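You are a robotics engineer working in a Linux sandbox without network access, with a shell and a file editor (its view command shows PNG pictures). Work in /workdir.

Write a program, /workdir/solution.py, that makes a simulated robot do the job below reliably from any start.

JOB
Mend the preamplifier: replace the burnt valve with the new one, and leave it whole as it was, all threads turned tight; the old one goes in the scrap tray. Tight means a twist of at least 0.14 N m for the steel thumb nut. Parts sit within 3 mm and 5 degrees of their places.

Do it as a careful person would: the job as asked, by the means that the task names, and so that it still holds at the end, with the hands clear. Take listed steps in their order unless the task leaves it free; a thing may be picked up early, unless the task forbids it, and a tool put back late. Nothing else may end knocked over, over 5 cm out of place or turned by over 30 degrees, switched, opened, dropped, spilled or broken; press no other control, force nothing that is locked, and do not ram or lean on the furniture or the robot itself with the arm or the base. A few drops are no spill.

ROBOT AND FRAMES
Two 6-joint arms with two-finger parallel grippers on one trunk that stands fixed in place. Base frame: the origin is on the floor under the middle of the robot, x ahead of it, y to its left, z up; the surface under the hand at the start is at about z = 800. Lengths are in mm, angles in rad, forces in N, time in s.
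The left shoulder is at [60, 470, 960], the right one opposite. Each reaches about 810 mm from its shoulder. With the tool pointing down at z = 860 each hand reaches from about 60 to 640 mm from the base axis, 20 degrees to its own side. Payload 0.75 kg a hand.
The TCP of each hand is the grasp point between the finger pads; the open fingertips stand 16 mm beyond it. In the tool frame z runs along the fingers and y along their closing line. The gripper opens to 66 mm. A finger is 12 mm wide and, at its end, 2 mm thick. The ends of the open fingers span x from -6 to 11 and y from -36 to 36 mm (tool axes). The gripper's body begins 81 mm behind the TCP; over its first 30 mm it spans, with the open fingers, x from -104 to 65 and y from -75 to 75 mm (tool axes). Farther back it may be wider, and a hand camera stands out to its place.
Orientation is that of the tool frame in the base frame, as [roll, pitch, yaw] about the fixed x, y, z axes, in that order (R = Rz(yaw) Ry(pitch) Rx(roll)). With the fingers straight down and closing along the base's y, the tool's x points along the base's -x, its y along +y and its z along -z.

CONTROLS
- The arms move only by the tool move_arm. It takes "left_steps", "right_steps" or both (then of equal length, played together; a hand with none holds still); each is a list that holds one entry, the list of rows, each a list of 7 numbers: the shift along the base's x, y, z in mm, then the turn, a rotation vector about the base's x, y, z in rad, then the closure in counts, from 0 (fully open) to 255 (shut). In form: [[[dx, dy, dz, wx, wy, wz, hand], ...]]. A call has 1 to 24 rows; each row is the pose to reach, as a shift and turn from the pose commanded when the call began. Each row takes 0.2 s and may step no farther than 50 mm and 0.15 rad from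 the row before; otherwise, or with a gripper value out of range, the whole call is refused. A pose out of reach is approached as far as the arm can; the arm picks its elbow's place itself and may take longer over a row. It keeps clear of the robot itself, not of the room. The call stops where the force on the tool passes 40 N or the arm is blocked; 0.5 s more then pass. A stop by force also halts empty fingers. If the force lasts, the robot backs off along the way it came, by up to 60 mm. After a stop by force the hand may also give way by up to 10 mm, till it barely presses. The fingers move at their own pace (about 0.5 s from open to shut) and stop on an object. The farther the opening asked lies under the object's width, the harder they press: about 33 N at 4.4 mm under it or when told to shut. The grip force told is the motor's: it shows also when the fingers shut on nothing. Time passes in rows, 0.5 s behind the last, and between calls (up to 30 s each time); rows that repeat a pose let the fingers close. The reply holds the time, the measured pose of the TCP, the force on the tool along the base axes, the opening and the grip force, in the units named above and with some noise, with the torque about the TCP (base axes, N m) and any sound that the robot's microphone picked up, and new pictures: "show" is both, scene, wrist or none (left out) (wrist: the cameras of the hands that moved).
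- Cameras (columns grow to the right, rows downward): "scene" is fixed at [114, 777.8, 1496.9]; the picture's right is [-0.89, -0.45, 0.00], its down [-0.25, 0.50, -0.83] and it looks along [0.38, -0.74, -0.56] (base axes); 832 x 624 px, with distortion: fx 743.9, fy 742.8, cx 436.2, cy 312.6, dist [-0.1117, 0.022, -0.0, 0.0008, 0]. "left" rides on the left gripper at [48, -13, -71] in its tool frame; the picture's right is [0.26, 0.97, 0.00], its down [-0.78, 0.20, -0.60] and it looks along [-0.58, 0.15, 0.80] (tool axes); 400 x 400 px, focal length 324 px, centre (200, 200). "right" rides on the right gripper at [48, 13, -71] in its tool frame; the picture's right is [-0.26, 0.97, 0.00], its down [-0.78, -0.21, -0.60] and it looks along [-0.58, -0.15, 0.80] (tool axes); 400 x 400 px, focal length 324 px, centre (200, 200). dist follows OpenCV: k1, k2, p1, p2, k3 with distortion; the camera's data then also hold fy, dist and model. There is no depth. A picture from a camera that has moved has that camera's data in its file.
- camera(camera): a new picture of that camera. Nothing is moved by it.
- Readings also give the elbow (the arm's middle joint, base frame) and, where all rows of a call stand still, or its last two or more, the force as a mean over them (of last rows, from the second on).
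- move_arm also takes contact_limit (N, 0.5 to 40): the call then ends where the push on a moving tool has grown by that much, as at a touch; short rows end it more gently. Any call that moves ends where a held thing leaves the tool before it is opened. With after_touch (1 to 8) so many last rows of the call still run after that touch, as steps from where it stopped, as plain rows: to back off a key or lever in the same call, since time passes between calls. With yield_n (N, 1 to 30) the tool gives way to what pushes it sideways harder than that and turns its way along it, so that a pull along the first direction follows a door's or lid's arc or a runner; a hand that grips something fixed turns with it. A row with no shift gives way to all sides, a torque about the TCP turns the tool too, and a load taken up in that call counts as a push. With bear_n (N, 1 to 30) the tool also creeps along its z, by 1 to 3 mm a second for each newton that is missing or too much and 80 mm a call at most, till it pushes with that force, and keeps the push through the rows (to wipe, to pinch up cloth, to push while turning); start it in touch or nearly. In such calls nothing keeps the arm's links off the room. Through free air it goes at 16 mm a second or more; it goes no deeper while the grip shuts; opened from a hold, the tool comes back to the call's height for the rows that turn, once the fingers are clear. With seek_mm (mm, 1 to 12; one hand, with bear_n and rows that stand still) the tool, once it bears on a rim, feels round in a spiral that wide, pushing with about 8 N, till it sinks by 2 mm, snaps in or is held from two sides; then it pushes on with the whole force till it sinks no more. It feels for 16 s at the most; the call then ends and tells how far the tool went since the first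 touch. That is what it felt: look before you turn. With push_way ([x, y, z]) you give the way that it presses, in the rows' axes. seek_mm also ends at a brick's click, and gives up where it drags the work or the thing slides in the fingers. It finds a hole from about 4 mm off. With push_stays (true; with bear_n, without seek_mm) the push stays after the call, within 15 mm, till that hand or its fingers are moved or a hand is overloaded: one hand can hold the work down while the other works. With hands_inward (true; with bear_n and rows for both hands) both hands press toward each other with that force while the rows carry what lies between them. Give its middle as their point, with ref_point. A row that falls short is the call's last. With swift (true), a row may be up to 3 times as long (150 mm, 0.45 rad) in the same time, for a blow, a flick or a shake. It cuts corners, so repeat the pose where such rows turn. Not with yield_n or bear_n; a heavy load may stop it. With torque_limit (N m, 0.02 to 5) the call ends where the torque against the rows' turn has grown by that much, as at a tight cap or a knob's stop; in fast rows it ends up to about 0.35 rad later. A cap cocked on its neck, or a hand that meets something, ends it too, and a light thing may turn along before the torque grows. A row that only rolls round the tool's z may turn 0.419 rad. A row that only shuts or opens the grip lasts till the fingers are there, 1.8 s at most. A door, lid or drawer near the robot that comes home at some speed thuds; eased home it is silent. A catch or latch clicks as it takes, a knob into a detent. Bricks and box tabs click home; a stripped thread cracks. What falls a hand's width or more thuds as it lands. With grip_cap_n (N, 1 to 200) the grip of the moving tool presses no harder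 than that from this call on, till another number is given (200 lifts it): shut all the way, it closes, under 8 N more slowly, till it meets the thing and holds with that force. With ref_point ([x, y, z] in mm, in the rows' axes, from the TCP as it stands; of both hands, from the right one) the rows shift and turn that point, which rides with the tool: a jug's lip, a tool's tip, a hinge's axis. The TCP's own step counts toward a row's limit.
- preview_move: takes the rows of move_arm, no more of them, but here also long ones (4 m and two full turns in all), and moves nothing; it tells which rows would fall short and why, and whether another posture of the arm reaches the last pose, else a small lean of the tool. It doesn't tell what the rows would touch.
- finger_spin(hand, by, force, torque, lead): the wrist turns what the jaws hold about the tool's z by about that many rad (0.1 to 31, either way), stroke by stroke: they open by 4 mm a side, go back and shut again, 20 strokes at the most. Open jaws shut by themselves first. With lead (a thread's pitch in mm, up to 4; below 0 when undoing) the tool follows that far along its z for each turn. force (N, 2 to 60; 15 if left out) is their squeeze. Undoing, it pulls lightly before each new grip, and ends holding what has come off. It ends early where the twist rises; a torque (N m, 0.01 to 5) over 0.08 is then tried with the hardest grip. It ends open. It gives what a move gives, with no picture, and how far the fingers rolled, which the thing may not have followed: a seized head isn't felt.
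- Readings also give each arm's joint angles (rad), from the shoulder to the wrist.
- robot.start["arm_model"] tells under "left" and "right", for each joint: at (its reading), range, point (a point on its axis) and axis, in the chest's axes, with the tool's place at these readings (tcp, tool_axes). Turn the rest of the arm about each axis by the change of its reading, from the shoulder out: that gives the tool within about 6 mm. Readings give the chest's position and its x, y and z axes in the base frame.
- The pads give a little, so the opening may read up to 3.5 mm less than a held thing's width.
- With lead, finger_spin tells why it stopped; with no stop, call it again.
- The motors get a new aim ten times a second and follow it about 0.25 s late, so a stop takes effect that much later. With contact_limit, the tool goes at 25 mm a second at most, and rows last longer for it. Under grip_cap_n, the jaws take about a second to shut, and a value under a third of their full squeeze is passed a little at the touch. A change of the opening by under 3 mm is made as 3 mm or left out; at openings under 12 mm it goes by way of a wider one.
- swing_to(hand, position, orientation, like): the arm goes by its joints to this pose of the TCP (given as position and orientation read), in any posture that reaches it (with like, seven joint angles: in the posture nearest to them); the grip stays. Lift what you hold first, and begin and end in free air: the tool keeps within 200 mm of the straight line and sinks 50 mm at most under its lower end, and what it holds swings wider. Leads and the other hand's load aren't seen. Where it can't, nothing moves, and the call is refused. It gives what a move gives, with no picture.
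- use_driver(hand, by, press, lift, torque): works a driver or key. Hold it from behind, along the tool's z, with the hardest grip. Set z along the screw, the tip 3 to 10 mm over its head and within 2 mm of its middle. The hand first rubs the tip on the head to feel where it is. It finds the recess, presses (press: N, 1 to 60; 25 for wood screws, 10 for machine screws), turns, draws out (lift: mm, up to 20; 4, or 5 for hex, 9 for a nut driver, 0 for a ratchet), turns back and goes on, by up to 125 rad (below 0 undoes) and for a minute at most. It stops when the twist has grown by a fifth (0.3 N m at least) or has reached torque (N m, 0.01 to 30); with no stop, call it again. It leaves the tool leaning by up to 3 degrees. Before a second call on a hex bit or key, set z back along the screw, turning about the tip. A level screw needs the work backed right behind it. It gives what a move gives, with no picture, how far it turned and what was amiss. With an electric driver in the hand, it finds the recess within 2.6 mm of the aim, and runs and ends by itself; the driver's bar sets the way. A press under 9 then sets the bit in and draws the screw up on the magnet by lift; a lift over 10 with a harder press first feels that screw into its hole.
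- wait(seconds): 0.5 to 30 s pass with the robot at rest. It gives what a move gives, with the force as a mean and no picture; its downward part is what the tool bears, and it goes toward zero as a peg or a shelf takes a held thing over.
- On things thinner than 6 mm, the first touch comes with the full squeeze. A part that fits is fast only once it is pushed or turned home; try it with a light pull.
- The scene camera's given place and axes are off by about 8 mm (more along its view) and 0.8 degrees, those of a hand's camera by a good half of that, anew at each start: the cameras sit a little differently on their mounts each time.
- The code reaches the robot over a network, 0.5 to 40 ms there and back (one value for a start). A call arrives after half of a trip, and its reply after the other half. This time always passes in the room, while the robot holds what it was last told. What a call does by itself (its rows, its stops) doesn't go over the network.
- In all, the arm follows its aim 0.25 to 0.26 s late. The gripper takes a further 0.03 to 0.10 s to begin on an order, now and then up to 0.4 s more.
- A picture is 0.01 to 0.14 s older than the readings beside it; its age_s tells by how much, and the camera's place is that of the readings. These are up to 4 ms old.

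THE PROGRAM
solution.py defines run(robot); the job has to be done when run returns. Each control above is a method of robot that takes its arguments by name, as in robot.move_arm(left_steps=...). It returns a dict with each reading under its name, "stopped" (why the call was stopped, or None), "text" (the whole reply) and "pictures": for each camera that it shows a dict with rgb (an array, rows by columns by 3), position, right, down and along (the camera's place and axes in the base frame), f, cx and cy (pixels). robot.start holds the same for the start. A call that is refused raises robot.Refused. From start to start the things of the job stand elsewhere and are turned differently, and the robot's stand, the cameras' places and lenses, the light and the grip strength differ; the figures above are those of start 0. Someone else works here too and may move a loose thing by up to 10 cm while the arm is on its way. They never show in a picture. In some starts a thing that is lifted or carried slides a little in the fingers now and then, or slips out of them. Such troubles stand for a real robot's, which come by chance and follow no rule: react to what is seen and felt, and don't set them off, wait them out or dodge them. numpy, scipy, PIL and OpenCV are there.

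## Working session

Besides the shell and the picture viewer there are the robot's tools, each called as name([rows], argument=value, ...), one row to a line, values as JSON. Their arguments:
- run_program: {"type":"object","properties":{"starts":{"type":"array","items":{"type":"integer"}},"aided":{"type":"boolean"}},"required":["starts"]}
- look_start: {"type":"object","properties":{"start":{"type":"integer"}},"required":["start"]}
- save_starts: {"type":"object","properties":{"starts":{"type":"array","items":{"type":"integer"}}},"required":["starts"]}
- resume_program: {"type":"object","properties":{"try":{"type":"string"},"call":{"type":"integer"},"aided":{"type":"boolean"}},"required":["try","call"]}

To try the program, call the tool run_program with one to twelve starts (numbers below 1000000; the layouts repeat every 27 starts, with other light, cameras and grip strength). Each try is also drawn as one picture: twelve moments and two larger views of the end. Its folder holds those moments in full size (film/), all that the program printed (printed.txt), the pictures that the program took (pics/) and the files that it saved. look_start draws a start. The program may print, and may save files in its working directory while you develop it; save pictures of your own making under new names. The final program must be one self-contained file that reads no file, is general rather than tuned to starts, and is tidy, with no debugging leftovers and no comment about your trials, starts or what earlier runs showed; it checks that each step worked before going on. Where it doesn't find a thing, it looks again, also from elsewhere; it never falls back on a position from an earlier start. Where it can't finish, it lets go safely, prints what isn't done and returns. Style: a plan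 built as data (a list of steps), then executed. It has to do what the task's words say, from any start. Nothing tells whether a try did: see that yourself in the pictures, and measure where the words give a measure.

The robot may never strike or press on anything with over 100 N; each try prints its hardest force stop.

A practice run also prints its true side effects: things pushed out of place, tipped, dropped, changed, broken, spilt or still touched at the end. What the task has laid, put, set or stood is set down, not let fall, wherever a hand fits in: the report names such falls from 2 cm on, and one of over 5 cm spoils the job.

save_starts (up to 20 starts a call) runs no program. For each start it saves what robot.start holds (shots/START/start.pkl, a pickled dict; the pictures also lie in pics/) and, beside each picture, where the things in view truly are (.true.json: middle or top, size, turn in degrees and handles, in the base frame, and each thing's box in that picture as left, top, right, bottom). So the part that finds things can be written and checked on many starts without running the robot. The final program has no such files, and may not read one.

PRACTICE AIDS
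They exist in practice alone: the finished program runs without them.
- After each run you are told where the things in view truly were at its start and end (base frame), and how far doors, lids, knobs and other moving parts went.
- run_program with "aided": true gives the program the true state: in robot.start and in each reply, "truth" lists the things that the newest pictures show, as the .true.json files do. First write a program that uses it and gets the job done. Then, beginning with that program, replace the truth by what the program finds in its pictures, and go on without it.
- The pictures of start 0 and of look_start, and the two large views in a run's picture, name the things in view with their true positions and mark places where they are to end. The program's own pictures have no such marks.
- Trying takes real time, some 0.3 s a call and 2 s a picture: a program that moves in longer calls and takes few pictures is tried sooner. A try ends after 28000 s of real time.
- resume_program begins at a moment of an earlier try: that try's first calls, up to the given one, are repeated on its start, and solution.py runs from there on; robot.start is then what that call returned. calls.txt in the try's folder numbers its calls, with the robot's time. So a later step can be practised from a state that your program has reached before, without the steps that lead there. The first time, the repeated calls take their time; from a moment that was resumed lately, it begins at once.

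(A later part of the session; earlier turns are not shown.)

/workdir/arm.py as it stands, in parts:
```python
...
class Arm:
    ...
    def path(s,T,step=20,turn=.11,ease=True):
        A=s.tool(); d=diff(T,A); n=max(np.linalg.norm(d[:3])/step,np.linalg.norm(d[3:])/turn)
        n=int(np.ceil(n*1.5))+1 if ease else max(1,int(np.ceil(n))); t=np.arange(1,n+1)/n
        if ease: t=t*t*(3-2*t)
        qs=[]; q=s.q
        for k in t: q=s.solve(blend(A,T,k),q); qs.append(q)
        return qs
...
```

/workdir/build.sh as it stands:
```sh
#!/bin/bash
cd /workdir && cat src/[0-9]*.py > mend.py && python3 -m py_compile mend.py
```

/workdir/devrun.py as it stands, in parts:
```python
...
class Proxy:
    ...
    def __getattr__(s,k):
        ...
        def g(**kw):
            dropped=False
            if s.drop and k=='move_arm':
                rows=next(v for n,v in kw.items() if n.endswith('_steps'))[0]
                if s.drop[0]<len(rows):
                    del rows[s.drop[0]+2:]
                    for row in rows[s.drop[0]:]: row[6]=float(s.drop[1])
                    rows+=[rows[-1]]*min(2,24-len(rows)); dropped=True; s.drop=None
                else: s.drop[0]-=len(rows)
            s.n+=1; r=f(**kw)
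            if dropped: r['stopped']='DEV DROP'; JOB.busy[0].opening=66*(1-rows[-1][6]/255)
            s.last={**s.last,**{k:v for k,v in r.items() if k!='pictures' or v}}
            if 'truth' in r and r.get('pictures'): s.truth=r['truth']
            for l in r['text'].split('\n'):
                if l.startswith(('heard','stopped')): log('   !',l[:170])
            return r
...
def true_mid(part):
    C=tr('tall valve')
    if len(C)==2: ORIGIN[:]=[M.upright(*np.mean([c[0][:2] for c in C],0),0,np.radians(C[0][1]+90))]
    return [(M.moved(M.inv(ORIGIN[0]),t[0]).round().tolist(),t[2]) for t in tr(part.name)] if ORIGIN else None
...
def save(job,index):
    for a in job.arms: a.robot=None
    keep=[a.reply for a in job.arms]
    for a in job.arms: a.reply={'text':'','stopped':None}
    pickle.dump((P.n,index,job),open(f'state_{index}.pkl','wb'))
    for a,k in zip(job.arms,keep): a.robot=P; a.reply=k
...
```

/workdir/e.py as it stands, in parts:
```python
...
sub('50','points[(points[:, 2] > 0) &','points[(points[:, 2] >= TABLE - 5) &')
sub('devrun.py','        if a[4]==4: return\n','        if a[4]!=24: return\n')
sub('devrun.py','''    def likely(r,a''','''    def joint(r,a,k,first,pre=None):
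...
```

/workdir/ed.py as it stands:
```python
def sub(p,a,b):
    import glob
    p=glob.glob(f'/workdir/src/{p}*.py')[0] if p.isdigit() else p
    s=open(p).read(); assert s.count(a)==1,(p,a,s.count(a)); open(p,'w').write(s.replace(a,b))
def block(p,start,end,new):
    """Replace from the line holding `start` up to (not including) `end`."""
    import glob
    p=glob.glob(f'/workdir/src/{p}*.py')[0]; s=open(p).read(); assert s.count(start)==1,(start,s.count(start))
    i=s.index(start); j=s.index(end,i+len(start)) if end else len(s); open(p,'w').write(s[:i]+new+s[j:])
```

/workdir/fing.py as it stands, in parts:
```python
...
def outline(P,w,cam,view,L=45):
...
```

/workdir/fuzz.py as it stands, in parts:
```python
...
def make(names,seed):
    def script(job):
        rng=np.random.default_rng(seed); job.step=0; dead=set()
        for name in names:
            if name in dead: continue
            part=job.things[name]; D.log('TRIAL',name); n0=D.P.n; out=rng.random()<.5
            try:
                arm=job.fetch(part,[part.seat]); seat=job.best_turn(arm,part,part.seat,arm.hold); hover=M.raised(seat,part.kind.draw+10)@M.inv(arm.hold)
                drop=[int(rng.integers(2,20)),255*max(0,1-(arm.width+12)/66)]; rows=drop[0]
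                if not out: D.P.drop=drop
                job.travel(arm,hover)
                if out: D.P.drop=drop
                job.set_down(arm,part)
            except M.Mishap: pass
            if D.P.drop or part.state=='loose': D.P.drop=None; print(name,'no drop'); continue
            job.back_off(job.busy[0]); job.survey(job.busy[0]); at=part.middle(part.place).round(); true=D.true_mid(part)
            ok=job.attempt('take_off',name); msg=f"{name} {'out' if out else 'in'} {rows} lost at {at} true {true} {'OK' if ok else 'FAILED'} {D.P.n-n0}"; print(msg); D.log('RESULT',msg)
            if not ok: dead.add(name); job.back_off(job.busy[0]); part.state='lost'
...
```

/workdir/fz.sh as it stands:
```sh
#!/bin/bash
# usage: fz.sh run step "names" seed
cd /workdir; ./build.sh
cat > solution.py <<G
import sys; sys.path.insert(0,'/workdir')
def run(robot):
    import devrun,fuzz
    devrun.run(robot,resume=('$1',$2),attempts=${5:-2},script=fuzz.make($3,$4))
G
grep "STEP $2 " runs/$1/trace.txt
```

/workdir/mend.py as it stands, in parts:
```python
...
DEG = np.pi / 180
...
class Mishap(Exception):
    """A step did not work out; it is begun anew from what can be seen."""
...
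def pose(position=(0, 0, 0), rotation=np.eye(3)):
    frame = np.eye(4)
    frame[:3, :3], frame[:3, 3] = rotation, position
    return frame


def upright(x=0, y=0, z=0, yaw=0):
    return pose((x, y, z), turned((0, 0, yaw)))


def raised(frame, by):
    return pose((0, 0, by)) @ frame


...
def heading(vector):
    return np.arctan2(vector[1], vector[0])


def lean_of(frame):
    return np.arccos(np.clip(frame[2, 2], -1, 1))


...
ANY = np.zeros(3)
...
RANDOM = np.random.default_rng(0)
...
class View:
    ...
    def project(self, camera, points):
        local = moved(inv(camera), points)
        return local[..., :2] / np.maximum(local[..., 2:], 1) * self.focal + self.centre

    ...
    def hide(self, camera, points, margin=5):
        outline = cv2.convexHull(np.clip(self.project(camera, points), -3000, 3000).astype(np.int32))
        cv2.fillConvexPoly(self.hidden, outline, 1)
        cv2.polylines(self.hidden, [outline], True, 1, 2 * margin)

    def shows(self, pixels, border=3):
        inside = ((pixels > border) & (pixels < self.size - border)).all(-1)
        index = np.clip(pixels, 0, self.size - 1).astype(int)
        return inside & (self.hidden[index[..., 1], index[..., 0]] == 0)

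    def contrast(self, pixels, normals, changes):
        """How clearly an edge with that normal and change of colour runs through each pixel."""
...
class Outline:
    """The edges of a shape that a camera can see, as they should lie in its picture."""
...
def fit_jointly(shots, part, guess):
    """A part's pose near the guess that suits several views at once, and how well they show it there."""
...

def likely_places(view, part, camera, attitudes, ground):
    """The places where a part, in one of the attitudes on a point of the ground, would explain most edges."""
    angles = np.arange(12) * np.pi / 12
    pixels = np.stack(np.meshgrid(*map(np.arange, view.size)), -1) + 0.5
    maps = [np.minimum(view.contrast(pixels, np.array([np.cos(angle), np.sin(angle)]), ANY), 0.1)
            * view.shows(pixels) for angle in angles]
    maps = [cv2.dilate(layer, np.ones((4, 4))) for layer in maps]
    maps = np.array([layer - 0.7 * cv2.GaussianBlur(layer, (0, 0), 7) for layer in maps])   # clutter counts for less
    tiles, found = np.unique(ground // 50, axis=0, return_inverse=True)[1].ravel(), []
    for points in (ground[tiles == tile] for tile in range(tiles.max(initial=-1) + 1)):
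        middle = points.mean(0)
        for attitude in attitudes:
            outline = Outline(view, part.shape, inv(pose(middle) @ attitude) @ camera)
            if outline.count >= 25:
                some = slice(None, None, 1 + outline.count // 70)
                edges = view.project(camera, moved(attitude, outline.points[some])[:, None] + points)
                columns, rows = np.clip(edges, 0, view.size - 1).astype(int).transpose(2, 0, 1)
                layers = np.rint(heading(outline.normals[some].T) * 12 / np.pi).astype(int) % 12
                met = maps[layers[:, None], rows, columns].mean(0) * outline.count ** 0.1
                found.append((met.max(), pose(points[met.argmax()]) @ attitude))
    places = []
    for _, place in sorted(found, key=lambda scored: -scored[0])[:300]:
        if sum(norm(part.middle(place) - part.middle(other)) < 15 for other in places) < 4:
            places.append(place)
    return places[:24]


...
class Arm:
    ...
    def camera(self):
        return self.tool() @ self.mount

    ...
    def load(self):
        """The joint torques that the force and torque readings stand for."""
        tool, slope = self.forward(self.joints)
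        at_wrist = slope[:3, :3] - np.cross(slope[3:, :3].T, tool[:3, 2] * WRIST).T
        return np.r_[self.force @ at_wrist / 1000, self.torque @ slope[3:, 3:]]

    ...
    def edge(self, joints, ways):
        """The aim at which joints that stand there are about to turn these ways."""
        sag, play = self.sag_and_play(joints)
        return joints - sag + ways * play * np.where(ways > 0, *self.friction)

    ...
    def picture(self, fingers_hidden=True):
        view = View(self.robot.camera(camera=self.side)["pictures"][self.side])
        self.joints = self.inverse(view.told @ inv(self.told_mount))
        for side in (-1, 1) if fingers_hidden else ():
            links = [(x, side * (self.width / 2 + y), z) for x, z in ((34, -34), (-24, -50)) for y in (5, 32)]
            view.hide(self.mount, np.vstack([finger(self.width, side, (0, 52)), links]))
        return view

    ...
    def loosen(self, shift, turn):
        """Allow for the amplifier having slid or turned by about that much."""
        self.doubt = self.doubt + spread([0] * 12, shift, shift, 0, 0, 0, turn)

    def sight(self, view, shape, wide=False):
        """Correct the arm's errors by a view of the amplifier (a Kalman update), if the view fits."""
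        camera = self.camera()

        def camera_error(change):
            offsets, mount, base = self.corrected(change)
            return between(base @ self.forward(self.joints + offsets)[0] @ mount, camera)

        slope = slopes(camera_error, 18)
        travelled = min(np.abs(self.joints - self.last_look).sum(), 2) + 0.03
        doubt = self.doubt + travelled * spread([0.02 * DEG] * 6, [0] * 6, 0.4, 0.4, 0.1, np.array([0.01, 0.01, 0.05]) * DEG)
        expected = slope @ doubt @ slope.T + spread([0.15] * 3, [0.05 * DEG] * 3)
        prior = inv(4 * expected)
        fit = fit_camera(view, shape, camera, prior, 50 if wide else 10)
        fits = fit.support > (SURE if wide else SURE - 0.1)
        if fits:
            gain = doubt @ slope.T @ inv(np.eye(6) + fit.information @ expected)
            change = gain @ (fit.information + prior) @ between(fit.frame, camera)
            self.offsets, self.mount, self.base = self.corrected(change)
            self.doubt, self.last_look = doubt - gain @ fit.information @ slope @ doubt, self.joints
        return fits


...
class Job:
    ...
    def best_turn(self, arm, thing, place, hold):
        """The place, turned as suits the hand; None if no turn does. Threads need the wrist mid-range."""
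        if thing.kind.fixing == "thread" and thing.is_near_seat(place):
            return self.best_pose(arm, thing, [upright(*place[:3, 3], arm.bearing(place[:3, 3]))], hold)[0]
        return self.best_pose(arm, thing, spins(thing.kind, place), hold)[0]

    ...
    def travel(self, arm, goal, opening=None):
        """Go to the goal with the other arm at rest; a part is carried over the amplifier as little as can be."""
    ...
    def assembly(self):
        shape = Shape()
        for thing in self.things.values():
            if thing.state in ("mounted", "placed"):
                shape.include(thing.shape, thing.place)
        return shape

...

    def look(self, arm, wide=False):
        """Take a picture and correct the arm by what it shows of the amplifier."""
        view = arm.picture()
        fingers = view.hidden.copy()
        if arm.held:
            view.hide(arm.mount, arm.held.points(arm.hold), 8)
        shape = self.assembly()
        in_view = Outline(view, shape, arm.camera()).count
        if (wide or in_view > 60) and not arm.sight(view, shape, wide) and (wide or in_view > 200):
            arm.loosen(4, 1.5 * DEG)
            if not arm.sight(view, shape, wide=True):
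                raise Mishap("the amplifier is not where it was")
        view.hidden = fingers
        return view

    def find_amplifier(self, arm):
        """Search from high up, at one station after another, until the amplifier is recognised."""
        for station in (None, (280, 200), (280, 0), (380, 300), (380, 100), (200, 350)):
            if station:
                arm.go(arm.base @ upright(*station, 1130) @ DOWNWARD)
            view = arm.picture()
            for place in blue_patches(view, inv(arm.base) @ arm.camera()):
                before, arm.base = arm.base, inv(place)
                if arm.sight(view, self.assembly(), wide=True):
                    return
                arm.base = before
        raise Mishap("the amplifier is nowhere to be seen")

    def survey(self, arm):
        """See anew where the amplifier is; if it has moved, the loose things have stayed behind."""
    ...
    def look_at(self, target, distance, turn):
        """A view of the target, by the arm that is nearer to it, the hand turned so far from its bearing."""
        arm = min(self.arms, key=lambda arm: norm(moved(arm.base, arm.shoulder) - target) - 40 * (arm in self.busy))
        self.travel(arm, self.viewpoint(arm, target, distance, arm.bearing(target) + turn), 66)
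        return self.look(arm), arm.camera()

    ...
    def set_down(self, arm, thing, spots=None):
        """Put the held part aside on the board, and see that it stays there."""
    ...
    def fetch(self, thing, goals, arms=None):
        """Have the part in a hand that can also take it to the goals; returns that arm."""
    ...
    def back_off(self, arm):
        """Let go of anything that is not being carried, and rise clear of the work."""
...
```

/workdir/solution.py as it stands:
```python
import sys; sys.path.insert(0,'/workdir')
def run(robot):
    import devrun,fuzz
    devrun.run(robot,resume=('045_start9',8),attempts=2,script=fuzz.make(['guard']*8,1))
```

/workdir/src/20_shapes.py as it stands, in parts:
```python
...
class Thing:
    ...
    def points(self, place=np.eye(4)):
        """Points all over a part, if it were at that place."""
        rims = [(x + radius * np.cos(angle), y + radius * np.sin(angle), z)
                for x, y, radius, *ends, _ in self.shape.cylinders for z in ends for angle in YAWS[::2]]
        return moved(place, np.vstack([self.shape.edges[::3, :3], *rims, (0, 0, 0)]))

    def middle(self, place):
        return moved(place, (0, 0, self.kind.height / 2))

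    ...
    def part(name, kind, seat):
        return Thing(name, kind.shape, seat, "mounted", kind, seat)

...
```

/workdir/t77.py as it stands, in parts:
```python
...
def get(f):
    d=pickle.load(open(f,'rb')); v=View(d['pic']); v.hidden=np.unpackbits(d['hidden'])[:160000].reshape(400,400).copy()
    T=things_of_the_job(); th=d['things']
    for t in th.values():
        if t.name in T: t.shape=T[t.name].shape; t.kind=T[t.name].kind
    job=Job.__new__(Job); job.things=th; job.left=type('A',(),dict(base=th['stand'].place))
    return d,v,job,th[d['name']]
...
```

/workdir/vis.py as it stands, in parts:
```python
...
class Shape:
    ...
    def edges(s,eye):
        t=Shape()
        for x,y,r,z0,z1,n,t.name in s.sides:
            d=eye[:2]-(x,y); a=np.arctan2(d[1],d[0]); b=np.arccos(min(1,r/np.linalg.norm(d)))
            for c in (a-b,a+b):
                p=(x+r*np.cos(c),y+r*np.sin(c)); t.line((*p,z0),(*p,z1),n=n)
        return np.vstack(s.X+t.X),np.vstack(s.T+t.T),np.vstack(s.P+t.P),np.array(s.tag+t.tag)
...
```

resume_program(try="045_start9", call=357, aided=true)

```text
start 9: the program ran to its end; ended at 716 s after 114 calls; force stops 0; side effects: valve guard was dropped, not set down; picture: runs/046_start9/film.png
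truly, at the start (base frame, mm): valve guard middle [390.0, 215.0, 933.0], turned -90.0 degrees; tall valve middle [390.0, 265.0, 898.0], turned -90.0 degrees; tall valve middle [390.0, 165.0, 898.0], turned -90.0 degrees; new valve middle [310.0, 5.0, 846.0], turned 90.0 degrees; screening can middle [390.0, 215.0, 891.0], turned -90.0 degrees; steel thumb nut middle [390.0, 305.0, 949.0], turned -90.0 degrees; burnt valve middle [390.0, 215.0, 889.0], turned -90.0 degrees; map sheet middle [350.0, -480.0, 800.0], its own corners [[455.0, -331.0, 800.0], [245.0, -331.0, 800.0], [245.0, -628.0, 800.0], [455.0, -628.0, 800.0]], 100% lying open; preamplifier chassis middle [414.0, 215.0, 884.0], turned -90.0 degrees; repair board middle [380.0, 245.0, 813.0], turned -90.0 degrees; magnifying glass middle [585.0, -565.0, 809.0], turned 177.0 degrees
truly, at the end (base frame, mm): valve guard middle [399.0, 466.0, 823.0], turned -91.0 degrees; tall valve middle [388.0, 166.0, 898.0], turned -91.0 degrees; screening can middle [389.0, 216.0, 891.0], turned -93.0 degrees; steel thumb nut middle [331.0, 401.0, 822.0], turned 36.0 degrees; steel thumb nut middle [332.0, 534.0, 822.0], turned -76.0 degrees; burnt valve middle [299.0, -87.0, 829.0], turned -36.0 degrees; scrap tray top [297.0, -91.0, 819.0], turned -76.0 degrees; preamplifier leaflet middle [644.0, 380.0, 933.0], turned -93.0 degrees; repair board middle [380.0, 245.0, 813.0], turned -90.0 degrees; preamplifier chassis middle [414.0, 215.0, 884.0], turned -91.0 degrees; loan card middle [580.0, 650.0, 801.0], turned -180.0 degrees; map sheet middle [350.0, -480.0, 800.0], its own corners [[455.0, -331.0, 800.0], [245.0, -331.0, 800.0], [245.0, -628.0, 800.0], [455.0, -628.0, 800.0]], 100% lying open; rubber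 stamp middle [720.0, 660.0, 839.0], turned 90.0 degrees; ink pad middle [620.0, 780.0, 808.0], turned -90.0 degrees; magnifying glass middle [585.0, -565.0, 809.0], turned 177.0 degrees; box tag middle [600.0, -435.0, 800.0], turned -95.0 degrees
guard in 15 lost at [  2. 178. 991.] true [([2.0, 225.0, 823.0], 0)] OK 53
guard out 19 lost at [  5. 251. 964.] true [([9.0, 249.0, 823.0], 0)] OK 48
                       ~^^^^^^^^
  File "/workdir/mend.py", line 905, in send
    self.aim = path[first + len(rows) - 1]
               ~~~~^^^^^^^^^^^^^^^^^^^^^^^
IndexError: list index out of range

calls 471 time 716.5 real 180
```

```bash
cd /workdir; python3 - <<'F'
from ed import *
sub('devrun.py','''                rows=next(v for n,v in kw.items() if n.endswith('_steps'))[0]
''','''                key=next(n for n in kw if n.endswith('_steps')); rows=[list(r) for r in kw[key][0]]; kw[key]=[rows]
''')
sub('fuzz.py','rng.integers(2,20)','rng.integers(2,26)')
F
./fz.sh 045_start9 8 "['guard']*10" 2
```

```text
 357   530 STEP 8 put_on guard
```

resume_program(try="045_start9", call=357, aided=true)

```text
start 9: the program ran to its end; ended at 611 s after 43 calls; force stops 0; side effects: none; picture: runs/047_start9/film.png
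truly, at the start (base frame, mm): valve guard middle [390.0, 215.0, 933.0], turned -90.0 degrees; tall valve middle [390.0, 265.0, 898.0], turned -90.0 degrees; tall valve middle [390.0, 165.0, 898.0], turned -90.0 degrees; new valve middle [310.0, 5.0, 846.0], turned 90.0 degrees; screening can middle [390.0, 215.0, 891.0], turned -90.0 degrees; steel thumb nut middle [390.0, 305.0, 949.0], turned -90.0 degrees; burnt valve middle [390.0, 215.0, 889.0], turned -90.0 degrees; map sheet middle [350.0, -480.0, 800.0], its own corners [[455.0, -331.0, 800.0], [245.0, -331.0, 800.0], [245.0, -628.0, 800.0], [455.0, -628.0, 800.0]], 100% lying open; preamplifier chassis middle [414.0, 215.0, 884.0], turned -90.0 degrees; repair board middle [380.0, 245.0, 813.0], turned -90.0 degrees; magnifying glass middle [585.0, -565.0, 809.0], turned 177.0 degrees
truly, at the end (base frame, mm): valve guard middle [389.0, 215.0, 933.0], turned -91.0 degrees; tall valve middle [390.0, 266.0, 898.0], turned -91.0 degrees; tall valve middle [388.0, 166.0, 898.0], turned -91.0 degrees; new valve middle [389.0, 216.0, 889.0], turned 89.0 degrees; screening can middle [389.0, 216.0, 891.0], turned -93.0 degrees; steel thumb nut middle [331.0, 401.0, 822.0], turned 36.0 degrees; steel thumb nut middle [332.0, 534.0, 822.0], turned -76.0 degrees; burnt valve middle [299.0, -87.0, 829.0], turned -36.0 degrees; scrap tray top [297.0, -91.0, 819.0], turned -76.0 degrees; preamplifier chassis middle [414.0, 215.0, 884.0], turned -91.0 degrees; repair board middle [380.0, 245.0, 813.0], turned -90.0 degrees; map sheet middle [350.0, -480.0, 800.0], its own corners [[455.0, -331.0, 800.0], [245.0, -331.0, 800.0], [245.0, -628.0, 800.0], [455.0, -628.0, 800.0]], 100% lying open; preamplifier leaflet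 middle [644.0, 380.0, 933.0], turned -93.0 degrees; scrap tray middle [297.0, -91.0, 828.0], turned -76.0 degrees; magnifying glass middle [585.0, -565.0, 809.0], turned 177.0 degrees; box tag middle [600.0, -435.0, 800.0], turned -95.0 degrees
take_off guard: the amplifier is not where it was
take_off guard: the amplifier is not where it was
guard out 4 lost at [ -1.  13. 993.] true [([0.0, -1.0, 933.0], 0)] FAILED 40
DONE
calls 400 time 610.9 real 88
```

```bash
cd /workdir; cut -c1-170 runs/047_start9/trace.txt | tail -32; grep -h "joint\|likely" runs/046_start9/trace.txt | cut -c1-150
```

```text
 362   538   thing 0.78 221 [ 0.2  0.  -0.  -0.   0.   0. ] mid [  7.2 253.1 822.8] lean 0 
 363   539   trim [ 1.5  0.9  0.9 -0.1 -0.3 -0.6] -> [ 0.5 -0.5  0.4  0.1 -0.2 -0.7] 1 True
 366   542   trim [ 1.  -0.2  3.3  0.1  0.1 -0.2] -> [ 0.7 -0.1  0.8  0.2  0.2 -0.1] 2 True
 367   544   take guard left pinch [  7.5 252.8 827.1] yaw -90 tilt 0 [-4.2 -0.3 -0.5] 66.0 [([400.0, 468.0, 823.0], -91.0, 0)]
 368   545   shut guard left pinch [  7.6 252.8 827.1] yaw -90 tilt 0 [0.4 0.5 0.3] 51.1 
 369   546   lift guard left pinch [  6.8 252.9 849.3] yaw -90 tilt 1 [ 0.3  0.2 -8.7] 51.1 
 372   556 MISHAP DEV DROP
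 377   563   sight left 0.45 546 [0. 0. 0. 0. 0. 0.] at [ -25.1   -6.8 1060.6]
 377   563   sight left 0.45 546 [0. 0. 0. 0. 0. 0.] at [ -25.1   -6.8 1060.6]
 377   563 MISHAP the amplifier is not where it was
 378   563   sight left 0.44 548 [0. 0. 0. 0. 0. 0.] at [ -25.    -8.5 1063.8]
 378   563   sight left 0.25 274 [0. 0. 0. 0. 0. 0.] at [  35.    61.5 1063.8]
 378   563   sight left 0.28 230 [0. 0. 0. 0. 0. 0.] at [  55.  -128.5 1063.8]
 380   570   sight left 0.61 579 [-1.4  1.1 -0.4  0.   0.   1.1] at [-111.1  -18.8 1130.7]
 382   574   sight left 0.55 532 [ 1.2 -0.1 -0.6  0.   0.1  0. ] at [ -19.4    2.1 1076.5]
 382   574   joint 1 0.76 mid [ -0.3   0.5 936.6] z [0.06, 0.01, 1.0] [([0.0, -1.0, 933.0], 0)]
 384   579   sight left 0.43 380 [0. 0. 0. 0. 0. 0.] at [   6.7   23.4 1075.7]
 384   579   sight left 0.44 380 [0. 0. 0. 0. 0. 0.] at [   6.7   23.4 1075.7]
 384   579 MISHAP the amplifier is not where it was
 390   590   sight left 0.48 536 [0. 0. 0. 0. 0. 0.] at [ -23.9   -7.  1059.3]
 390   590   sight left 0.48 536 [0. 0. 0. 0. 0. 0.] at [ -23.9   -7.  1059.3]
 390   590 MISHAP the amplifier is not where it was
 391   590   sight left 0.45 539 [0. 0. 0. 0. 0. 0.] at [ -24.    -9.7 1059.6]
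 391   590   sight left 0.44 539 [0. 0. 0. 0. 0. 0.] at [ -24.     0.3 1059.6]
 391   590   sight left 0.22 453 [0. 0. 0. 0. 0. 0.] at [  36.   -69.7 1059.6]
 393   597   sight left 0.62 575 [-0.1 -9.  -0.2  0.   0.   1.2] at [-110.   -17.6 1130.8]
 395   602   sight left 0.54 533 [ 0.4 -0.1 -0.4  0.   0.1 -0. ] at [ -19.5    2.4 1075.3]
 395   602   joint 1 0.76 mid [ -0.1   0.4 935.8] z [0.06, 0.01, 1.0] [([0.0, -1.0, 933.0], 0)]
 397   607   sight left 0.44 379 [0. 0. 0. 0. 0. 0.] at [   6.9   23.4 1074.2]
 397   607   sight left 0.45 379 [0. 0. 0. 0. 0. 0.] at [   6.9   23.4 1074.2]
 397   607 MISHAP the amplifier is not where it was
 397   607 RESULT guard out 4 lost at [ -1.  13. 993.] true [([0.0, -1.0, 933.0], 0)] FAILED 40
 383   570   likely 2.9 [([0.0, 258.0, 824.0], 0)] [([2.0, 225.0, 823.0], 0)]
 385   575   joint 1 0.88 mid [  2.  225.1 822.7] z [0.05, -0.0, 1.0] [([2.0, 225.0, 823.0], 0)]
 387   580   joint 2 0.85 mid [  2.1 225.2 822.6] z [0.04, -0.0, 1.0] [([2.0, 225.0, 823.0], 0)]
 390   590   joint 3 0.83 mid [  2.1 225.1 822.4] z [0.04, -0.0, 1.0] [([2.0, 225.0, 823.0], 0)]
 431   655   likely 2.8 [([10.0, 251.0, 824.0], 0)] [([9.0, 249.0, 823.0], 0)]
 433   660   joint 1 0.87 mid [  8.5 249.1 823. ] z [0.04, -0.0, 1.0] [([9.0, 249.0, 823.0], 0)]
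 435   665   joint 2 0.85 mid [  8.4 249.2 822.8] z [0.03, 0.0, 1.0] [([9.0, 249.0, 823.0], 0)]
 438   676   joint 3 0.82 mid [  8.5 249.2 822.7] z [0.02, 0.0, 1.0] [([9.0, 249.0, 823.0], 0)]
```

```bash
cd /workdir; for r in runs/037* runs/045* runs/036* runs/030*; do awk -v r=$r '$3=="sight" && $6>200 {print $5}' $r/trace.txt | sort -n | awk -v r=$r '{a[NR]=$1} END{printf "%s n=%d min %s %s %s %s med %s\n", r, NR, a[1],a[2],a[3],a[4], a[int(NR/2)]}'; done; for r in runs/037* runs/045*; do awk '$3=="thing" {print $4}' $r/trace.txt | sort -n | head -5 | tr '\n' ' '; echo -n " | "; awk '$3=="slide" {print $4}' $r/trace.txt | sort -n | head -6 | tr '\n' ' '; echo; done
```

```text
runs/037_start13 n=38 min 0.59 0.61 0.65 0.65 med 0.71
runs/037_start18 n=25 min 0.58 0.65 0.67 0.67 med 0.77
runs/037_start24 n=12 min 0.58 0.67 0.67 0.7 med 0.72
runs/037_start3 n=12 min 0.21 0.25 0.26 0.31 med 0.48
runs/045_start0 n=43 min 0.34 0.51 0.53 0.55 med 0.67
runs/045_start18 n=33 min 0.61 0.63 0.64 0.65 med 0.75
runs/045_start9 n=38 min 0.55 0.55 0.56 0.58 med 0.67
runs/036_start0 n=10 min 0.54 0.57 0.59 0.6 med 0.6
runs/030_start13 n=32 min 0.63 0.65 0.65 0.66 med 0.75
runs/030_start19 n=25 min 0.62 0.63 0.63 0.64 med 0.72
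runs/030_start24 n=24 min 0.6 0.6 0.6 0.6 med 0.69
runs/030_start6 n=24 min 0.58 0.62 0.66 0.67 med 0.8
0.5 0.53 0.58 0.62 0.62  | 0.51 0.54 0.54 0.58 0.62 0.69 
0.47 0.6 0.6 0.6 0.64  | 0.52 0.65 0.68 0.69 0.70 0.72 
 | 
 | 
0.0 0.1 0.1 0.13 0.15  | 0.49 0.50 0.50 0.51 0.53 0.60 
0.52 0.58 0.58 0.59 0.62  | 0.54 0.61 0.62 0.62 0.64 0.67 
0.51 0.52 0.53 0.54 0.57  | 0.48 0.52 0.54 0.57 0.58 0.58 
```

```bash
cd /workdir; cat > e.py <<'F'
from ed import *
sub('40','''    def sight(self, view, shape, wide=False):
        """Correct the arm's errors by a view of the amplifier (a Kalman update), if the view fits."""''','''    def sight(self, view, shape, needed, wide=False):
        """Correct the arm's errors by a view of the amplifier (a Kalman update), if enough of it fits."""''')
sub('40','fits = fit.support > (SURE if wide else SURE - 0.1)','fits = fit.support > (needed if wide else needed - 0.1)')
block('50','    def look(self, arm, wide=False):','    def find_amplifier(','''    def needed(self):
        """The share of the amplifier's edges that a view must show; a stray guard may hide many."""
        return SURE - max(0.03 * self.tries, 0.16 * (self.things["guard"].state in ("lost", "fallen")))

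    def look(self, arm, wide=False, strict=True):
        """Take a picture and correct the arm by what it shows of the amplifier."""
        view = arm.picture()
        fingers = view.hidden.copy()
        if arm.held:
            view.hide(arm.mount, arm.held.points(arm.hold), 8)
        shape = self.assembly()
        in_view = Outline(view, shape, arm.camera()).count
        if (wide or in_view > 60) and not arm.sight(view, shape, self.needed(), wide):
            if strict and (wide or in_view > 200):
                arm.loosen(4, 1.5 * DEG)
                if not arm.sight(view, shape, self.needed(), wide=True):
                    raise Mishap("the amplifier is not where it was")
        view.hidden = fingers
        return view

''')
sub('50','arm.sight(view, self.assembly(), wide=True)','arm.sight(view, self.assembly(), self.needed(), wide=True)')
sub('50','        return self.look(arm), arm.camera()','        return self.look(arm, strict=False), arm.camera()')
F
python3 e.py; ./fz.sh 045_start9 8 "['guard']*10" 2
```

```text
 357   530 STEP 8 put_on guard
```

resume_program(try="045_start9", call=357, aided=true)

```text
start 9: the program ran to its end; ended at 1056 s after 208 calls; force stops 0; side effects: none; picture: runs/048_start9/film.png
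truly, at the start (base frame, mm): valve guard middle [390.0, 215.0, 933.0], turned -90.0 degrees; tall valve middle [390.0, 265.0, 898.0], turned -90.0 degrees; tall valve middle [390.0, 165.0, 898.0], turned -90.0 degrees; new valve middle [310.0, 5.0, 846.0], turned 90.0 degrees; screening can middle [390.0, 215.0, 891.0], turned -90.0 degrees; steel thumb nut middle [390.0, 305.0, 949.0], turned -90.0 degrees; burnt valve middle [390.0, 215.0, 889.0], turned -90.0 degrees; map sheet middle [350.0, -480.0, 800.0], its own corners [[455.0, -331.0, 800.0], [245.0, -331.0, 800.0], [245.0, -628.0, 800.0], [455.0, -628.0, 800.0]], 100% lying open; preamplifier chassis middle [414.0, 215.0, 884.0], turned -90.0 degrees; repair board middle [380.0, 245.0, 813.0], turned -90.0 degrees; magnifying glass middle [585.0, -565.0, 809.0], turned 177.0 degrees
truly, at the end (base frame, mm): valve guard middle [402.0, 308.0, 926.0], turned -107.0 degrees; tall valve middle [390.0, 266.0, 898.0], turned -91.0 degrees; tall valve middle [388.0, 166.0, 898.0], turned -91.0 degrees; screening can middle [389.0, 216.0, 891.0], turned -93.0 degrees; steel thumb nut middle [331.0, 401.0, 822.0], turned 36.0 degrees; steel thumb nut middle [332.0, 534.0, 822.0], turned -76.0 degrees; burnt valve middle [299.0, -87.0, 829.0], turned -36.0 degrees; scrap tray top [297.0, -91.0, 819.0], turned -76.0 degrees; preamplifier chassis middle [414.0, 215.0, 884.0], turned -91.0 degrees; preamplifier leaflet middle [644.0, 380.0, 933.0], turned -93.0 degrees; repair board middle [380.0, 245.0, 813.0], turned -90.0 degrees; map sheet middle [350.0, -480.0, 800.0], its own corners [[455.0, -331.0, 800.0], [245.0, -331.0, 800.0], [245.0, -628.0, 800.0], [455.0, -628.0, 800.0]], 100% lying open; magnifying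 glass middle [585.0, -565.0, 809.0], turned 177.0 degrees; scrap tray middle [297.0, -91.0, 828.0], turned -76.0 degrees; box tag middle [600.0, -435.0, 800.0], turned -95.0 degrees
guard out 4 lost at [ -1.  15. 993.] true [([0.0, -1.0, 933.0], 0)] OK 49
guard in 9 lost at [  4. 253. 992.] true [([4.0, 250.0, 823.0], 0)] OK 48
take_off guard: the guard is nowhere to be seen
take_off guard: the guard is nowhere to be seen
guard out 10 lost at [  2. 152. 993.] true [([11.0, 92.0, 926.0], 39)] FAILED 108
DONE
calls 565 time 1055.6 real 563
```

```bash
cd /workdir; cat > fin.py <<'F'
import sys
from PIL import Image
im=Image.open(f'runs/{sys.argv[1]}/film.png'); w,h=im.size; im=im.crop((0,h*3//5,w,h)); im.thumbnail((1000,1000)); im.save('v/a.png')
F
python3 - <<'F'
import pickle,glob,numpy as np,cv2
fs=sorted(glob.glob('/workdir/runs/048_start9/ov/*.search')); print([f[-11:-7] for f in fs])
ims=[]
for f in fs[1:5]:
    d=pickle.load(open(f,'rb')); ims.append(cv2.resize((255*(np.asarray(d['pic']['rgb'])[...,::-1]/255.)**.7).astype(np.uint8),(300,300)))
cv2.imwrite('/workdir/v/a.png',np.hstack(ims))
F
grep "joint\|likely" runs/048_start9/trace.txt | tail -12 | cut -c1-140
```

```text
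['0427', '0475', '0477', '0480', '0483', '0486', '0489', '0491', '0493', '0496', '0498', '0501', '0506', '0508', '0511', '0515', '0523', '0525', '0528', '0530', '0533', '0536', '0539', '0541', '0545', '0548', '0550', '0553', '0555', '0558', '0562']
 533   939   likely 3.8 [([-5.0, 139.0, 824.0], 0)] [([11.0, 92.0, 926.0], 39)]
 536   953   likely 2.3 [([-158.0, -141.0, 824.0], 0)] [([11.0, 92.0, 926.0], 39)]
 539   962   likely 4.4 [([122.0, 144.0, 824.0], 0)] [([11.0, 92.0, 926.0], 39)]
 541   972   likely 2.8 [([-20.0, 104.0, 868.0], 0)] [([11.0, 92.0, 926.0], 39)]
 543   980   joint 1 0.08 mid [-19.   91.2 868.8] z [-0.0, -0.09, 1.0] [([11.0, 92.0, 926.0], 39)]
 545   985   likely 1.5 [([30.0, -68.0, 868.0], 0)] [([11.0, 92.0, 926.0], 39)]
 548   994   likely 3.3 [([50.0, 59.0, 868.0], 0)] [([11.0, 92.0, 926.0], 39)]
 550  1003   likely 2.5 [([28.0, 29.0, 868.0], 0)] [([11.0, 92.0, 926.0], 39)]
 553  1015   likely 1.9 [([-80.0, -78.0, 824.0], 0)] [([11.0, 92.0, 926.0], 39)]
 555  1023   likely 4.2 [([-5.0, -66.0, 868.0], 0)] [([11.0, 92.0, 926.0], 39)]
 558  1035   likely 2.1 [([-102.0, 394.0, 808.0], 0)] [([11.0, 92.0, 926.0], 39)]
 562  1050   likely 1.9 [([112.0, -116.0, 824.0], 0)] [([11.0, 92.0, 926.0], 39)]
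```

View /workdir/v/a.png

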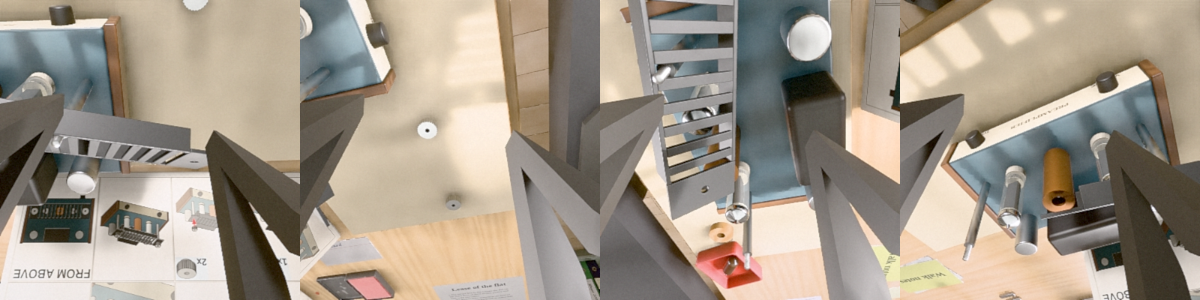

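```bash
cd /workdir; cat > e.py <<'F'
from ed import *
block('30','def likely_places(','    tiles, found =','''def edge_maps(view, blur):
    """For each of twelve directions of an edge's normal, how near a pixel is to such an edge."""
    pixels, maps = np.stack(np.meshgrid(*map(np.arange, view.size)), -1) + 0.5, []
    for angle in np.arange(12) * np.pi / 12:
        layer = np.minimum(view.contrast(pixels, np.array([np.cos(angle), np.sin(angle)]), ANY), 0.1)
        layer = cv2.dilate(layer * view.shows(pixels), np.ones((4, 4)))
        soft, clutter = (cv2.GaussianBlur(layer, (0, 0), sigma) for sigma in (blur, 7 + 2 * blur))
        maps.append((soft - 0.7 * clutter) * view.shows(pixels))
    return np.array(maps)


def looked_up(maps, pixels, normals):
    columns, rows = np.clip(pixels, 0, np.array(maps.shape[:0:-1]) - 1).astype(int).T
    return maps[np.rint(heading(normals.T) * 12 / np.pi).astype(int) % 12, rows, columns]


def tumbled_places(shots, part):
    """The places, tilted any way, where the guard's top face would explain most edges in all the views."""
    top = part.shape.edges[part.shape.edges[:, 2] > part.kind.height - 1][::4]
    extent = np.array([90, 160, 75, 0.7, 1, 1])     # of x, y, z, yaw, pitch and roll
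    cloud = RANDOM.uniform(-1, 1, (60000, 6)) * extent + (*part.place[:2, 3], 885, heading(part.seat[:, 0]), 0, 0)
    for keep, blur in zip(np.geomspace(1000, 12, 14).astype(int), np.geomspace(5, 0.7, 14)):
        rotations = Rotation.from_euler("ZYX", cloud[:, 3:]).as_matrix()
        points, ahead = (np.einsum("kij,nj->kni", rotations, at - (0, 0, part.kind.height)) + cloud[:, None, :3]
                         for at in (top[:, :3], top[:, :3] + top[:, 3:6]))
        score = 0
        for view, camera in shots:
            pixels = view.project(camera, points)
            normals = (view.project(camera, ahead) - pixels)[..., ::-1] * (1, -1)
            score += looked_up(edge_maps(view, blur), pixels, normals).mean(0)
        if len(cloud) < 60000:      # each line of descent keeps only its best
            best = score.reshape(-1, brood).argmax(1) + np.arange(0, len(cloud), brood)
            cloud, score = cloud[best], score[best]
        parents, brood = cloud[np.argsort(-score)[:keep]], 15000 // keep
        steps = RANDOM.normal(size=(keep, brood, 6)) * RANDOM.random((keep, brood, 1)) * blur
        steps[:, 0] = 0
        cloud = np.vstack(parents[:, None] + steps * (2.5, 6, 2.5, 0.02, 0.04, 0.06))
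    return [pose(at[:3], Rotation.from_euler("ZYX", at[3:]).as_matrix()) @ upright(z=-part.kind.height) for at in parents]


def likely_places(view, part, camera, attitudes, ground):
    """The places where a part, in one of the attitudes on a point of the ground, would explain most edges."""
    maps = edge_maps(view, 0.5)
''')
block('30','                columns, rows = np.clip(edges','                found.append','''                met = looked_up(maps, edges, outline.normals[some, None]).mean(1) * outline.count ** 0.1
''')
F
python3 e.py; ./build.sh; cat > t79.py <<'F'
from t77 import *
fs=sorted(glob.glob('runs/048_start9/ov/*.search'))[1:]
D=[get(f) for f in fs]; true=np.array([11,92,926.])
from ba import draw,sheet
p=D[0][3]; print(p.place[:3,3])
for i,(d,v,job,_) in enumerate(D):
    pts=true+np.linspace(-1,1,9)[:,None]*(30,100,0); print(i,v.shows(v.project(d['cam'],pts)).sum(),end=' | ')
print()
for idx in eval(sys.argv[1]):
    shots=[(D[i][1],D[i][0]['cam']) for i in idx]; t=time.time(); P=tumbled_places(shots,p); print(idx,round(time.time()-t,1))
    for q in P[:5]:
        f=fit_jointly(shots,p,q); print('  ',p.middle(q),round(heading(q[:,0])/DEG),round(lean_of(q)/DEG),'->',round(f.least,2),p.middle(f.frame),np.round(f.frame[:3,2],2).tolist())
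F
python3 t79.py "[(0,2,3)]"
```

```text
[  2.5 152.  984.2]
0 4 | 1 0 | 2 5 | 3 3 | 4 2 | 5 1 | 6 5 | 7 6 | 8 0 | 9 0 | 10 0 | 11 3 | 12 0 | 13 0 | 14 0 | 15 4 | 16 1 | 17 5 | 18 2 | 19 5 | 20 0 | 21 2 | 22 1 | 23 0 | 24 5 | 25 0 | 26 0 | 27 5 | 28 0 | 29 0 | 
(0, 2, 3) 21.2
   [-41.3  33.9 800.6] -74 80 -> 0.08 [-42.8  32.1 799.8] [0.98, -0.02, 0.17]
   [-43.   37.4 811.9] -79 80 -> 0.06 [-44.5  37.5 810.4] [0.99, -0.01, 0.17]
   [-47.7  19.3 849.8] -101 62 -> 0.09 [-48.8  20.1 849.8] [0.89, 0.0, 0.46]
   [-42.3   3.9 788.5] -90 70 -> 0.12 [-42.7   2.9 788.5] [0.95, 0.01, 0.31]
   [-60.1   5.1 833.9] -101 66 -> 0.12 [-60.8   5.6 836. ] [0.92, 0.0, 0.4]
```

```bash
cd /workdir; cat > solution.py <<'F'
import sys; sys.path.insert(0,'/workdir')
def run(robot):
    import devrun as D,mend as M,numpy as np,pickle
    def script(job):
        job.step=0; part=job.things['guard']
        try:
            arm=job.fetch(part,[part.seat]); seat=job.best_turn(arm,part,part.seat,arm.hold); hover=M.raised(seat,part.kind.draw+10)@M.inv(arm.hold)
            job.travel(arm,hover); D.P.drop=[ROWS,255*max(0,1-(arm.width+12)/66)]
            job.set_down(arm,part)
        except M.Mishap: pass
        job.back_off(job.busy[0]); job.survey(job.busy[0]); at=part.middle(part.place)
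        for turn in (0,90,-90,45,-45):
            view,cam=job.look_at(np.array([*at[:2],880]),290,turn*M.DEG); D.keep(view,part,cam,'search',things=job.things,tr=D.tr('guard'))
        print(at,D.true_mid(part),D.tr('guard'))
    D.run(robot,resume=('045_start9',8),script=script)
ROWS=8
F
```

```text
(no output)
```

resume_program(try="045_start9", call=357, aided=true)

```text
start 9: the program ran to its end; ended at 595 s after 32 calls; force stops 0; side effects: none; picture: runs/049_start9/film.png
truly, at the start (base frame, mm): valve guard middle [390.0, 215.0, 933.0], turned -90.0 degrees; tall valve middle [390.0, 265.0, 898.0], turned -90.0 degrees; tall valve middle [390.0, 165.0, 898.0], turned -90.0 degrees; new valve middle [310.0, 5.0, 846.0], turned 90.0 degrees; screening can middle [390.0, 215.0, 891.0], turned -90.0 degrees; steel thumb nut middle [390.0, 305.0, 949.0], turned -90.0 degrees; burnt valve middle [390.0, 215.0, 889.0], turned -90.0 degrees; map sheet middle [350.0, -480.0, 800.0], its own corners [[455.0, -331.0, 800.0], [245.0, -331.0, 800.0], [245.0, -628.0, 800.0], [455.0, -628.0, 800.0]], 100% lying open; preamplifier chassis middle [414.0, 215.0, 884.0], turned -90.0 degrees; repair board middle [380.0, 245.0, 813.0], turned -90.0 degrees; magnifying glass middle [585.0, -565.0, 809.0], turned 177.0 degrees
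truly, at the end (base frame, mm): valve guard middle [390.0, 254.0, 939.0], turned -91.0 degrees; tall valve middle [390.0, 266.0, 898.0], turned -91.0 degrees; tall valve middle [388.0, 166.0, 898.0], turned -91.0 degrees; screening can middle [389.0, 216.0, 891.0], turned -93.0 degrees; steel thumb nut middle [331.0, 401.0, 822.0], turned 36.0 degrees; steel thumb nut middle [332.0, 534.0, 822.0], turned -76.0 degrees; burnt valve middle [299.0, -87.0, 829.0], turned -36.0 degrees; scrap tray top [297.0, -91.0, 819.0], turned -76.0 degrees; preamplifier chassis middle [414.0, 215.0, 884.0], turned -91.0 degrees; repair board middle [380.0, 245.0, 813.0], turned -90.0 degrees; map sheet middle [350.0, -480.0, 800.0], its own corners [[455.0, -331.0, 800.0], [245.0, -331.0, 800.0], [245.0, -628.0, 800.0], [455.0, -628.0, 800.0]], 100% lying open; preamplifier leaflet middle [644.0, 380.0, 933.0], turned -93.0 degrees; magnifying glass middle [585.0, -565.0, 809.0], turned 177.0 degrees; box tag middle [600.0, -435.0, 800.0], turned -95.0 degrees
[  2.   98.2 982.1] [([0.0, 38.0, 939.0], 13)] [([390.0, 254.0, 939.0], -91.0, 13)]
DONE
calls 389 time 594.9 real 65
```

```bash
cd /workdir; sed -i 's/^ROWS=.*/ROWS=10/' solution.py
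```

```text
(no output)
```

resume_program(try="045_start9", call=357, aided=true)

```text
start 9: the program ran to its end; ended at 597 s after 33 calls; force stops 0; side effects: none; picture: runs/050_start9/film.png
truly, at the start (base frame, mm): valve guard middle [390.0, 215.0, 933.0], turned -90.0 degrees; tall valve middle [390.0, 265.0, 898.0], turned -90.0 degrees; tall valve middle [390.0, 165.0, 898.0], turned -90.0 degrees; new valve middle [310.0, 5.0, 846.0], turned 90.0 degrees; screening can middle [390.0, 215.0, 891.0], turned -90.0 degrees; steel thumb nut middle [390.0, 305.0, 949.0], turned -90.0 degrees; burnt valve middle [390.0, 215.0, 889.0], turned -90.0 degrees; map sheet middle [350.0, -480.0, 800.0], its own corners [[455.0, -331.0, 800.0], [245.0, -331.0, 800.0], [245.0, -628.0, 800.0], [455.0, -628.0, 800.0]], 100% lying open; preamplifier chassis middle [414.0, 215.0, 884.0], turned -90.0 degrees; repair board middle [380.0, 245.0, 813.0], turned -90.0 degrees; magnifying glass middle [585.0, -565.0, 809.0], turned 177.0 degrees
truly, at the end (base frame, mm): valve guard middle [402.0, 309.0, 926.0], turned -102.0 degrees; tall valve middle [390.0, 266.0, 898.0], turned -91.0 degrees; tall valve middle [388.0, 166.0, 898.0], turned -91.0 degrees; screening can middle [389.0, 216.0, 891.0], turned -93.0 degrees; steel thumb nut middle [331.0, 401.0, 822.0], turned 36.0 degrees; steel thumb nut middle [332.0, 534.0, 822.0], turned -76.0 degrees; burnt valve middle [299.0, -87.0, 829.0], turned -36.0 degrees; scrap tray top [297.0, -91.0, 819.0], turned -76.0 degrees; preamplifier chassis middle [414.0, 215.0, 884.0], turned -91.0 degrees; repair board middle [380.0, 245.0, 813.0], turned -90.0 degrees; map sheet middle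 [350.0, -480.0, 800.0], its own corners [[455.0, -331.0, 800.0], [245.0, -331.0, 800.0], [245.0, -628.0, 800.0], [455.0, -628.0, 800.0]], 100% lying open; preamplifier leaflet middle [644.0, 380.0, 933.0], turned -93.0 degrees; magnifying glass middle [585.0, -565.0, 809.0], turned 177.0 degrees; loan card middle [580.0, 650.0, 801.0], turned -180.0 degrees; box tag middle [600.0, -435.0, 800.0], turned -95.0 degrees
[  3.  152.4 991.5] [([11.0, 93.0, 926.0], 38)] [([402.0, 309.0, 926.0], -102.0, 38)]
DONE
calls 390 time 597.3 real 62
```

```bash
cd /workdir; sed -i 's/^ROWS=.*/ROWS=9/' solution.py
```

```text
(no output)
```

resume_program(try="045_start9", call=357, aided=true)

```text
start 9: the program ran to its end; ended at 596 s after 32 calls; force stops 0; side effects: none; picture: runs/051_start9/film.png
truly, at the start (base frame, mm): valve guard middle [390.0, 215.0, 933.0], turned -90.0 degrees; tall valve middle [390.0, 265.0, 898.0], turned -90.0 degrees; tall valve middle [390.0, 165.0, 898.0], turned -90.0 degrees; new valve middle [310.0, 5.0, 846.0], turned 90.0 degrees; screening can middle [390.0, 215.0, 891.0], turned -90.0 degrees; steel thumb nut middle [390.0, 305.0, 949.0], turned -90.0 degrees; burnt valve middle [390.0, 215.0, 889.0], turned -90.0 degrees; map sheet middle [350.0, -480.0, 800.0], its own corners [[455.0, -331.0, 800.0], [245.0, -331.0, 800.0], [245.0, -628.0, 800.0], [455.0, -628.0, 800.0]], 100% lying open; preamplifier chassis middle [414.0, 215.0, 884.0], turned -90.0 degrees; repair board middle [380.0, 245.0, 813.0], turned -90.0 degrees; magnifying glass middle [585.0, -565.0, 809.0], turned 177.0 degrees
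truly, at the end (base frame, mm): valve guard middle [390.0, 287.0, 931.0], turned -91.0 degrees; tall valve middle [390.0, 266.0, 898.0], turned -91.0 degrees; tall valve middle [388.0, 166.0, 898.0], turned -91.0 degrees; screening can middle [389.0, 216.0, 891.0], turned -93.0 degrees; steel thumb nut middle [331.0, 401.0, 822.0], turned 36.0 degrees; steel thumb nut middle [332.0, 534.0, 822.0], turned -76.0 degrees; burnt valve middle [299.0, -87.0, 829.0], turned -36.0 degrees; scrap tray top [297.0, -91.0, 819.0], turned -76.0 degrees; preamplifier chassis middle [414.0, 215.0, 884.0], turned -91.0 degrees; repair board middle [380.0, 245.0, 813.0], turned -90.0 degrees; map sheet middle [350.0, -480.0, 800.0], its own corners [[455.0, -331.0, 800.0], [245.0, -331.0, 800.0], [245.0, -628.0, 800.0], [455.0, -628.0, 800.0]], 100% lying open; preamplifier leaflet middle [644.0, 380.0, 933.0], turned -93.0 degrees; magnifying glass middle [585.0, -565.0, 809.0], turned 177.0 degrees; box tag middle [600.0, -435.0, 800.0], turned -95.0 degrees
[  0.2 124.7 991.8] [([-0.0, 71.0, 931.0], 10)] [([390.0, 287.0, 931.0], -91.0, 10)]
DONE
calls 389 time 595.5 real 64
```

```bash
cd /workdir; sed -i 's/^ROWS=.*/ROWS=11/' solution.py
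```

```text
(no output)
```

resume_program(try="045_start9", call=357, aided=true)

```text
start 9: the program ran to its end; ended at 597 s after 32 calls; force stops 0; side effects: none; picture: runs/052_start9/film.png
truly, at the start (base frame, mm): valve guard middle [390.0, 215.0, 933.0], turned -90.0 degrees; tall valve middle [390.0, 265.0, 898.0], turned -90.0 degrees; tall valve middle [390.0, 165.0, 898.0], turned -90.0 degrees; new valve middle [310.0, 5.0, 846.0], turned 90.0 degrees; screening can middle [390.0, 215.0, 891.0], turned -90.0 degrees; steel thumb nut middle [390.0, 305.0, 949.0], turned -90.0 degrees; burnt valve middle [390.0, 215.0, 889.0], turned -90.0 degrees; map sheet middle [350.0, -480.0, 800.0], its own corners [[455.0, -331.0, 800.0], [245.0, -331.0, 800.0], [245.0, -628.0, 800.0], [455.0, -628.0, 800.0]], 100% lying open; preamplifier chassis middle [414.0, 215.0, 884.0], turned -90.0 degrees; repair board middle [380.0, 245.0, 813.0], turned -90.0 degrees; magnifying glass middle [585.0, -565.0, 809.0], turned 177.0 degrees
truly, at the end (base frame, mm): valve guard middle [394.0, 319.0, 927.0], turned -89.0 degrees; tall valve middle [390.0, 266.0, 898.0], turned -91.0 degrees; tall valve middle [388.0, 166.0, 898.0], turned -91.0 degrees; screening can middle [389.0, 216.0, 891.0], turned -93.0 degrees; steel thumb nut middle [331.0, 401.0, 822.0], turned 36.0 degrees; steel thumb nut middle [332.0, 534.0, 822.0], turned -76.0 degrees; burnt valve middle [299.0, -87.0, 829.0], turned -36.0 degrees; scrap tray top [297.0, -91.0, 819.0], turned -76.0 degrees; preamplifier chassis middle [414.0, 215.0, 884.0], turned -91.0 degrees; repair board middle [380.0, 245.0, 813.0], turned -90.0 degrees; map sheet middle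 [350.0, -480.0, 800.0], its own corners [[455.0, -331.0, 800.0], [245.0, -331.0, 800.0], [245.0, -628.0, 800.0], [455.0, -628.0, 800.0]], 100% lying open; preamplifier leaflet middle [644.0, 380.0, 933.0], turned -93.0 degrees; loan card middle [580.0, 650.0, 801.0], turned -180.0 degrees; magnifying glass middle [585.0, -565.0, 809.0], turned 177.0 degrees; box tag middle [600.0, -435.0, 800.0], turned -95.0 degrees
[  2.9 176.7 993.2] [([3.0, 103.0, 927.0], 34)] [([394.0, 319.0, 927.0], -89.0, 34)]
DONE
calls 389 time 596.9 real 63
```

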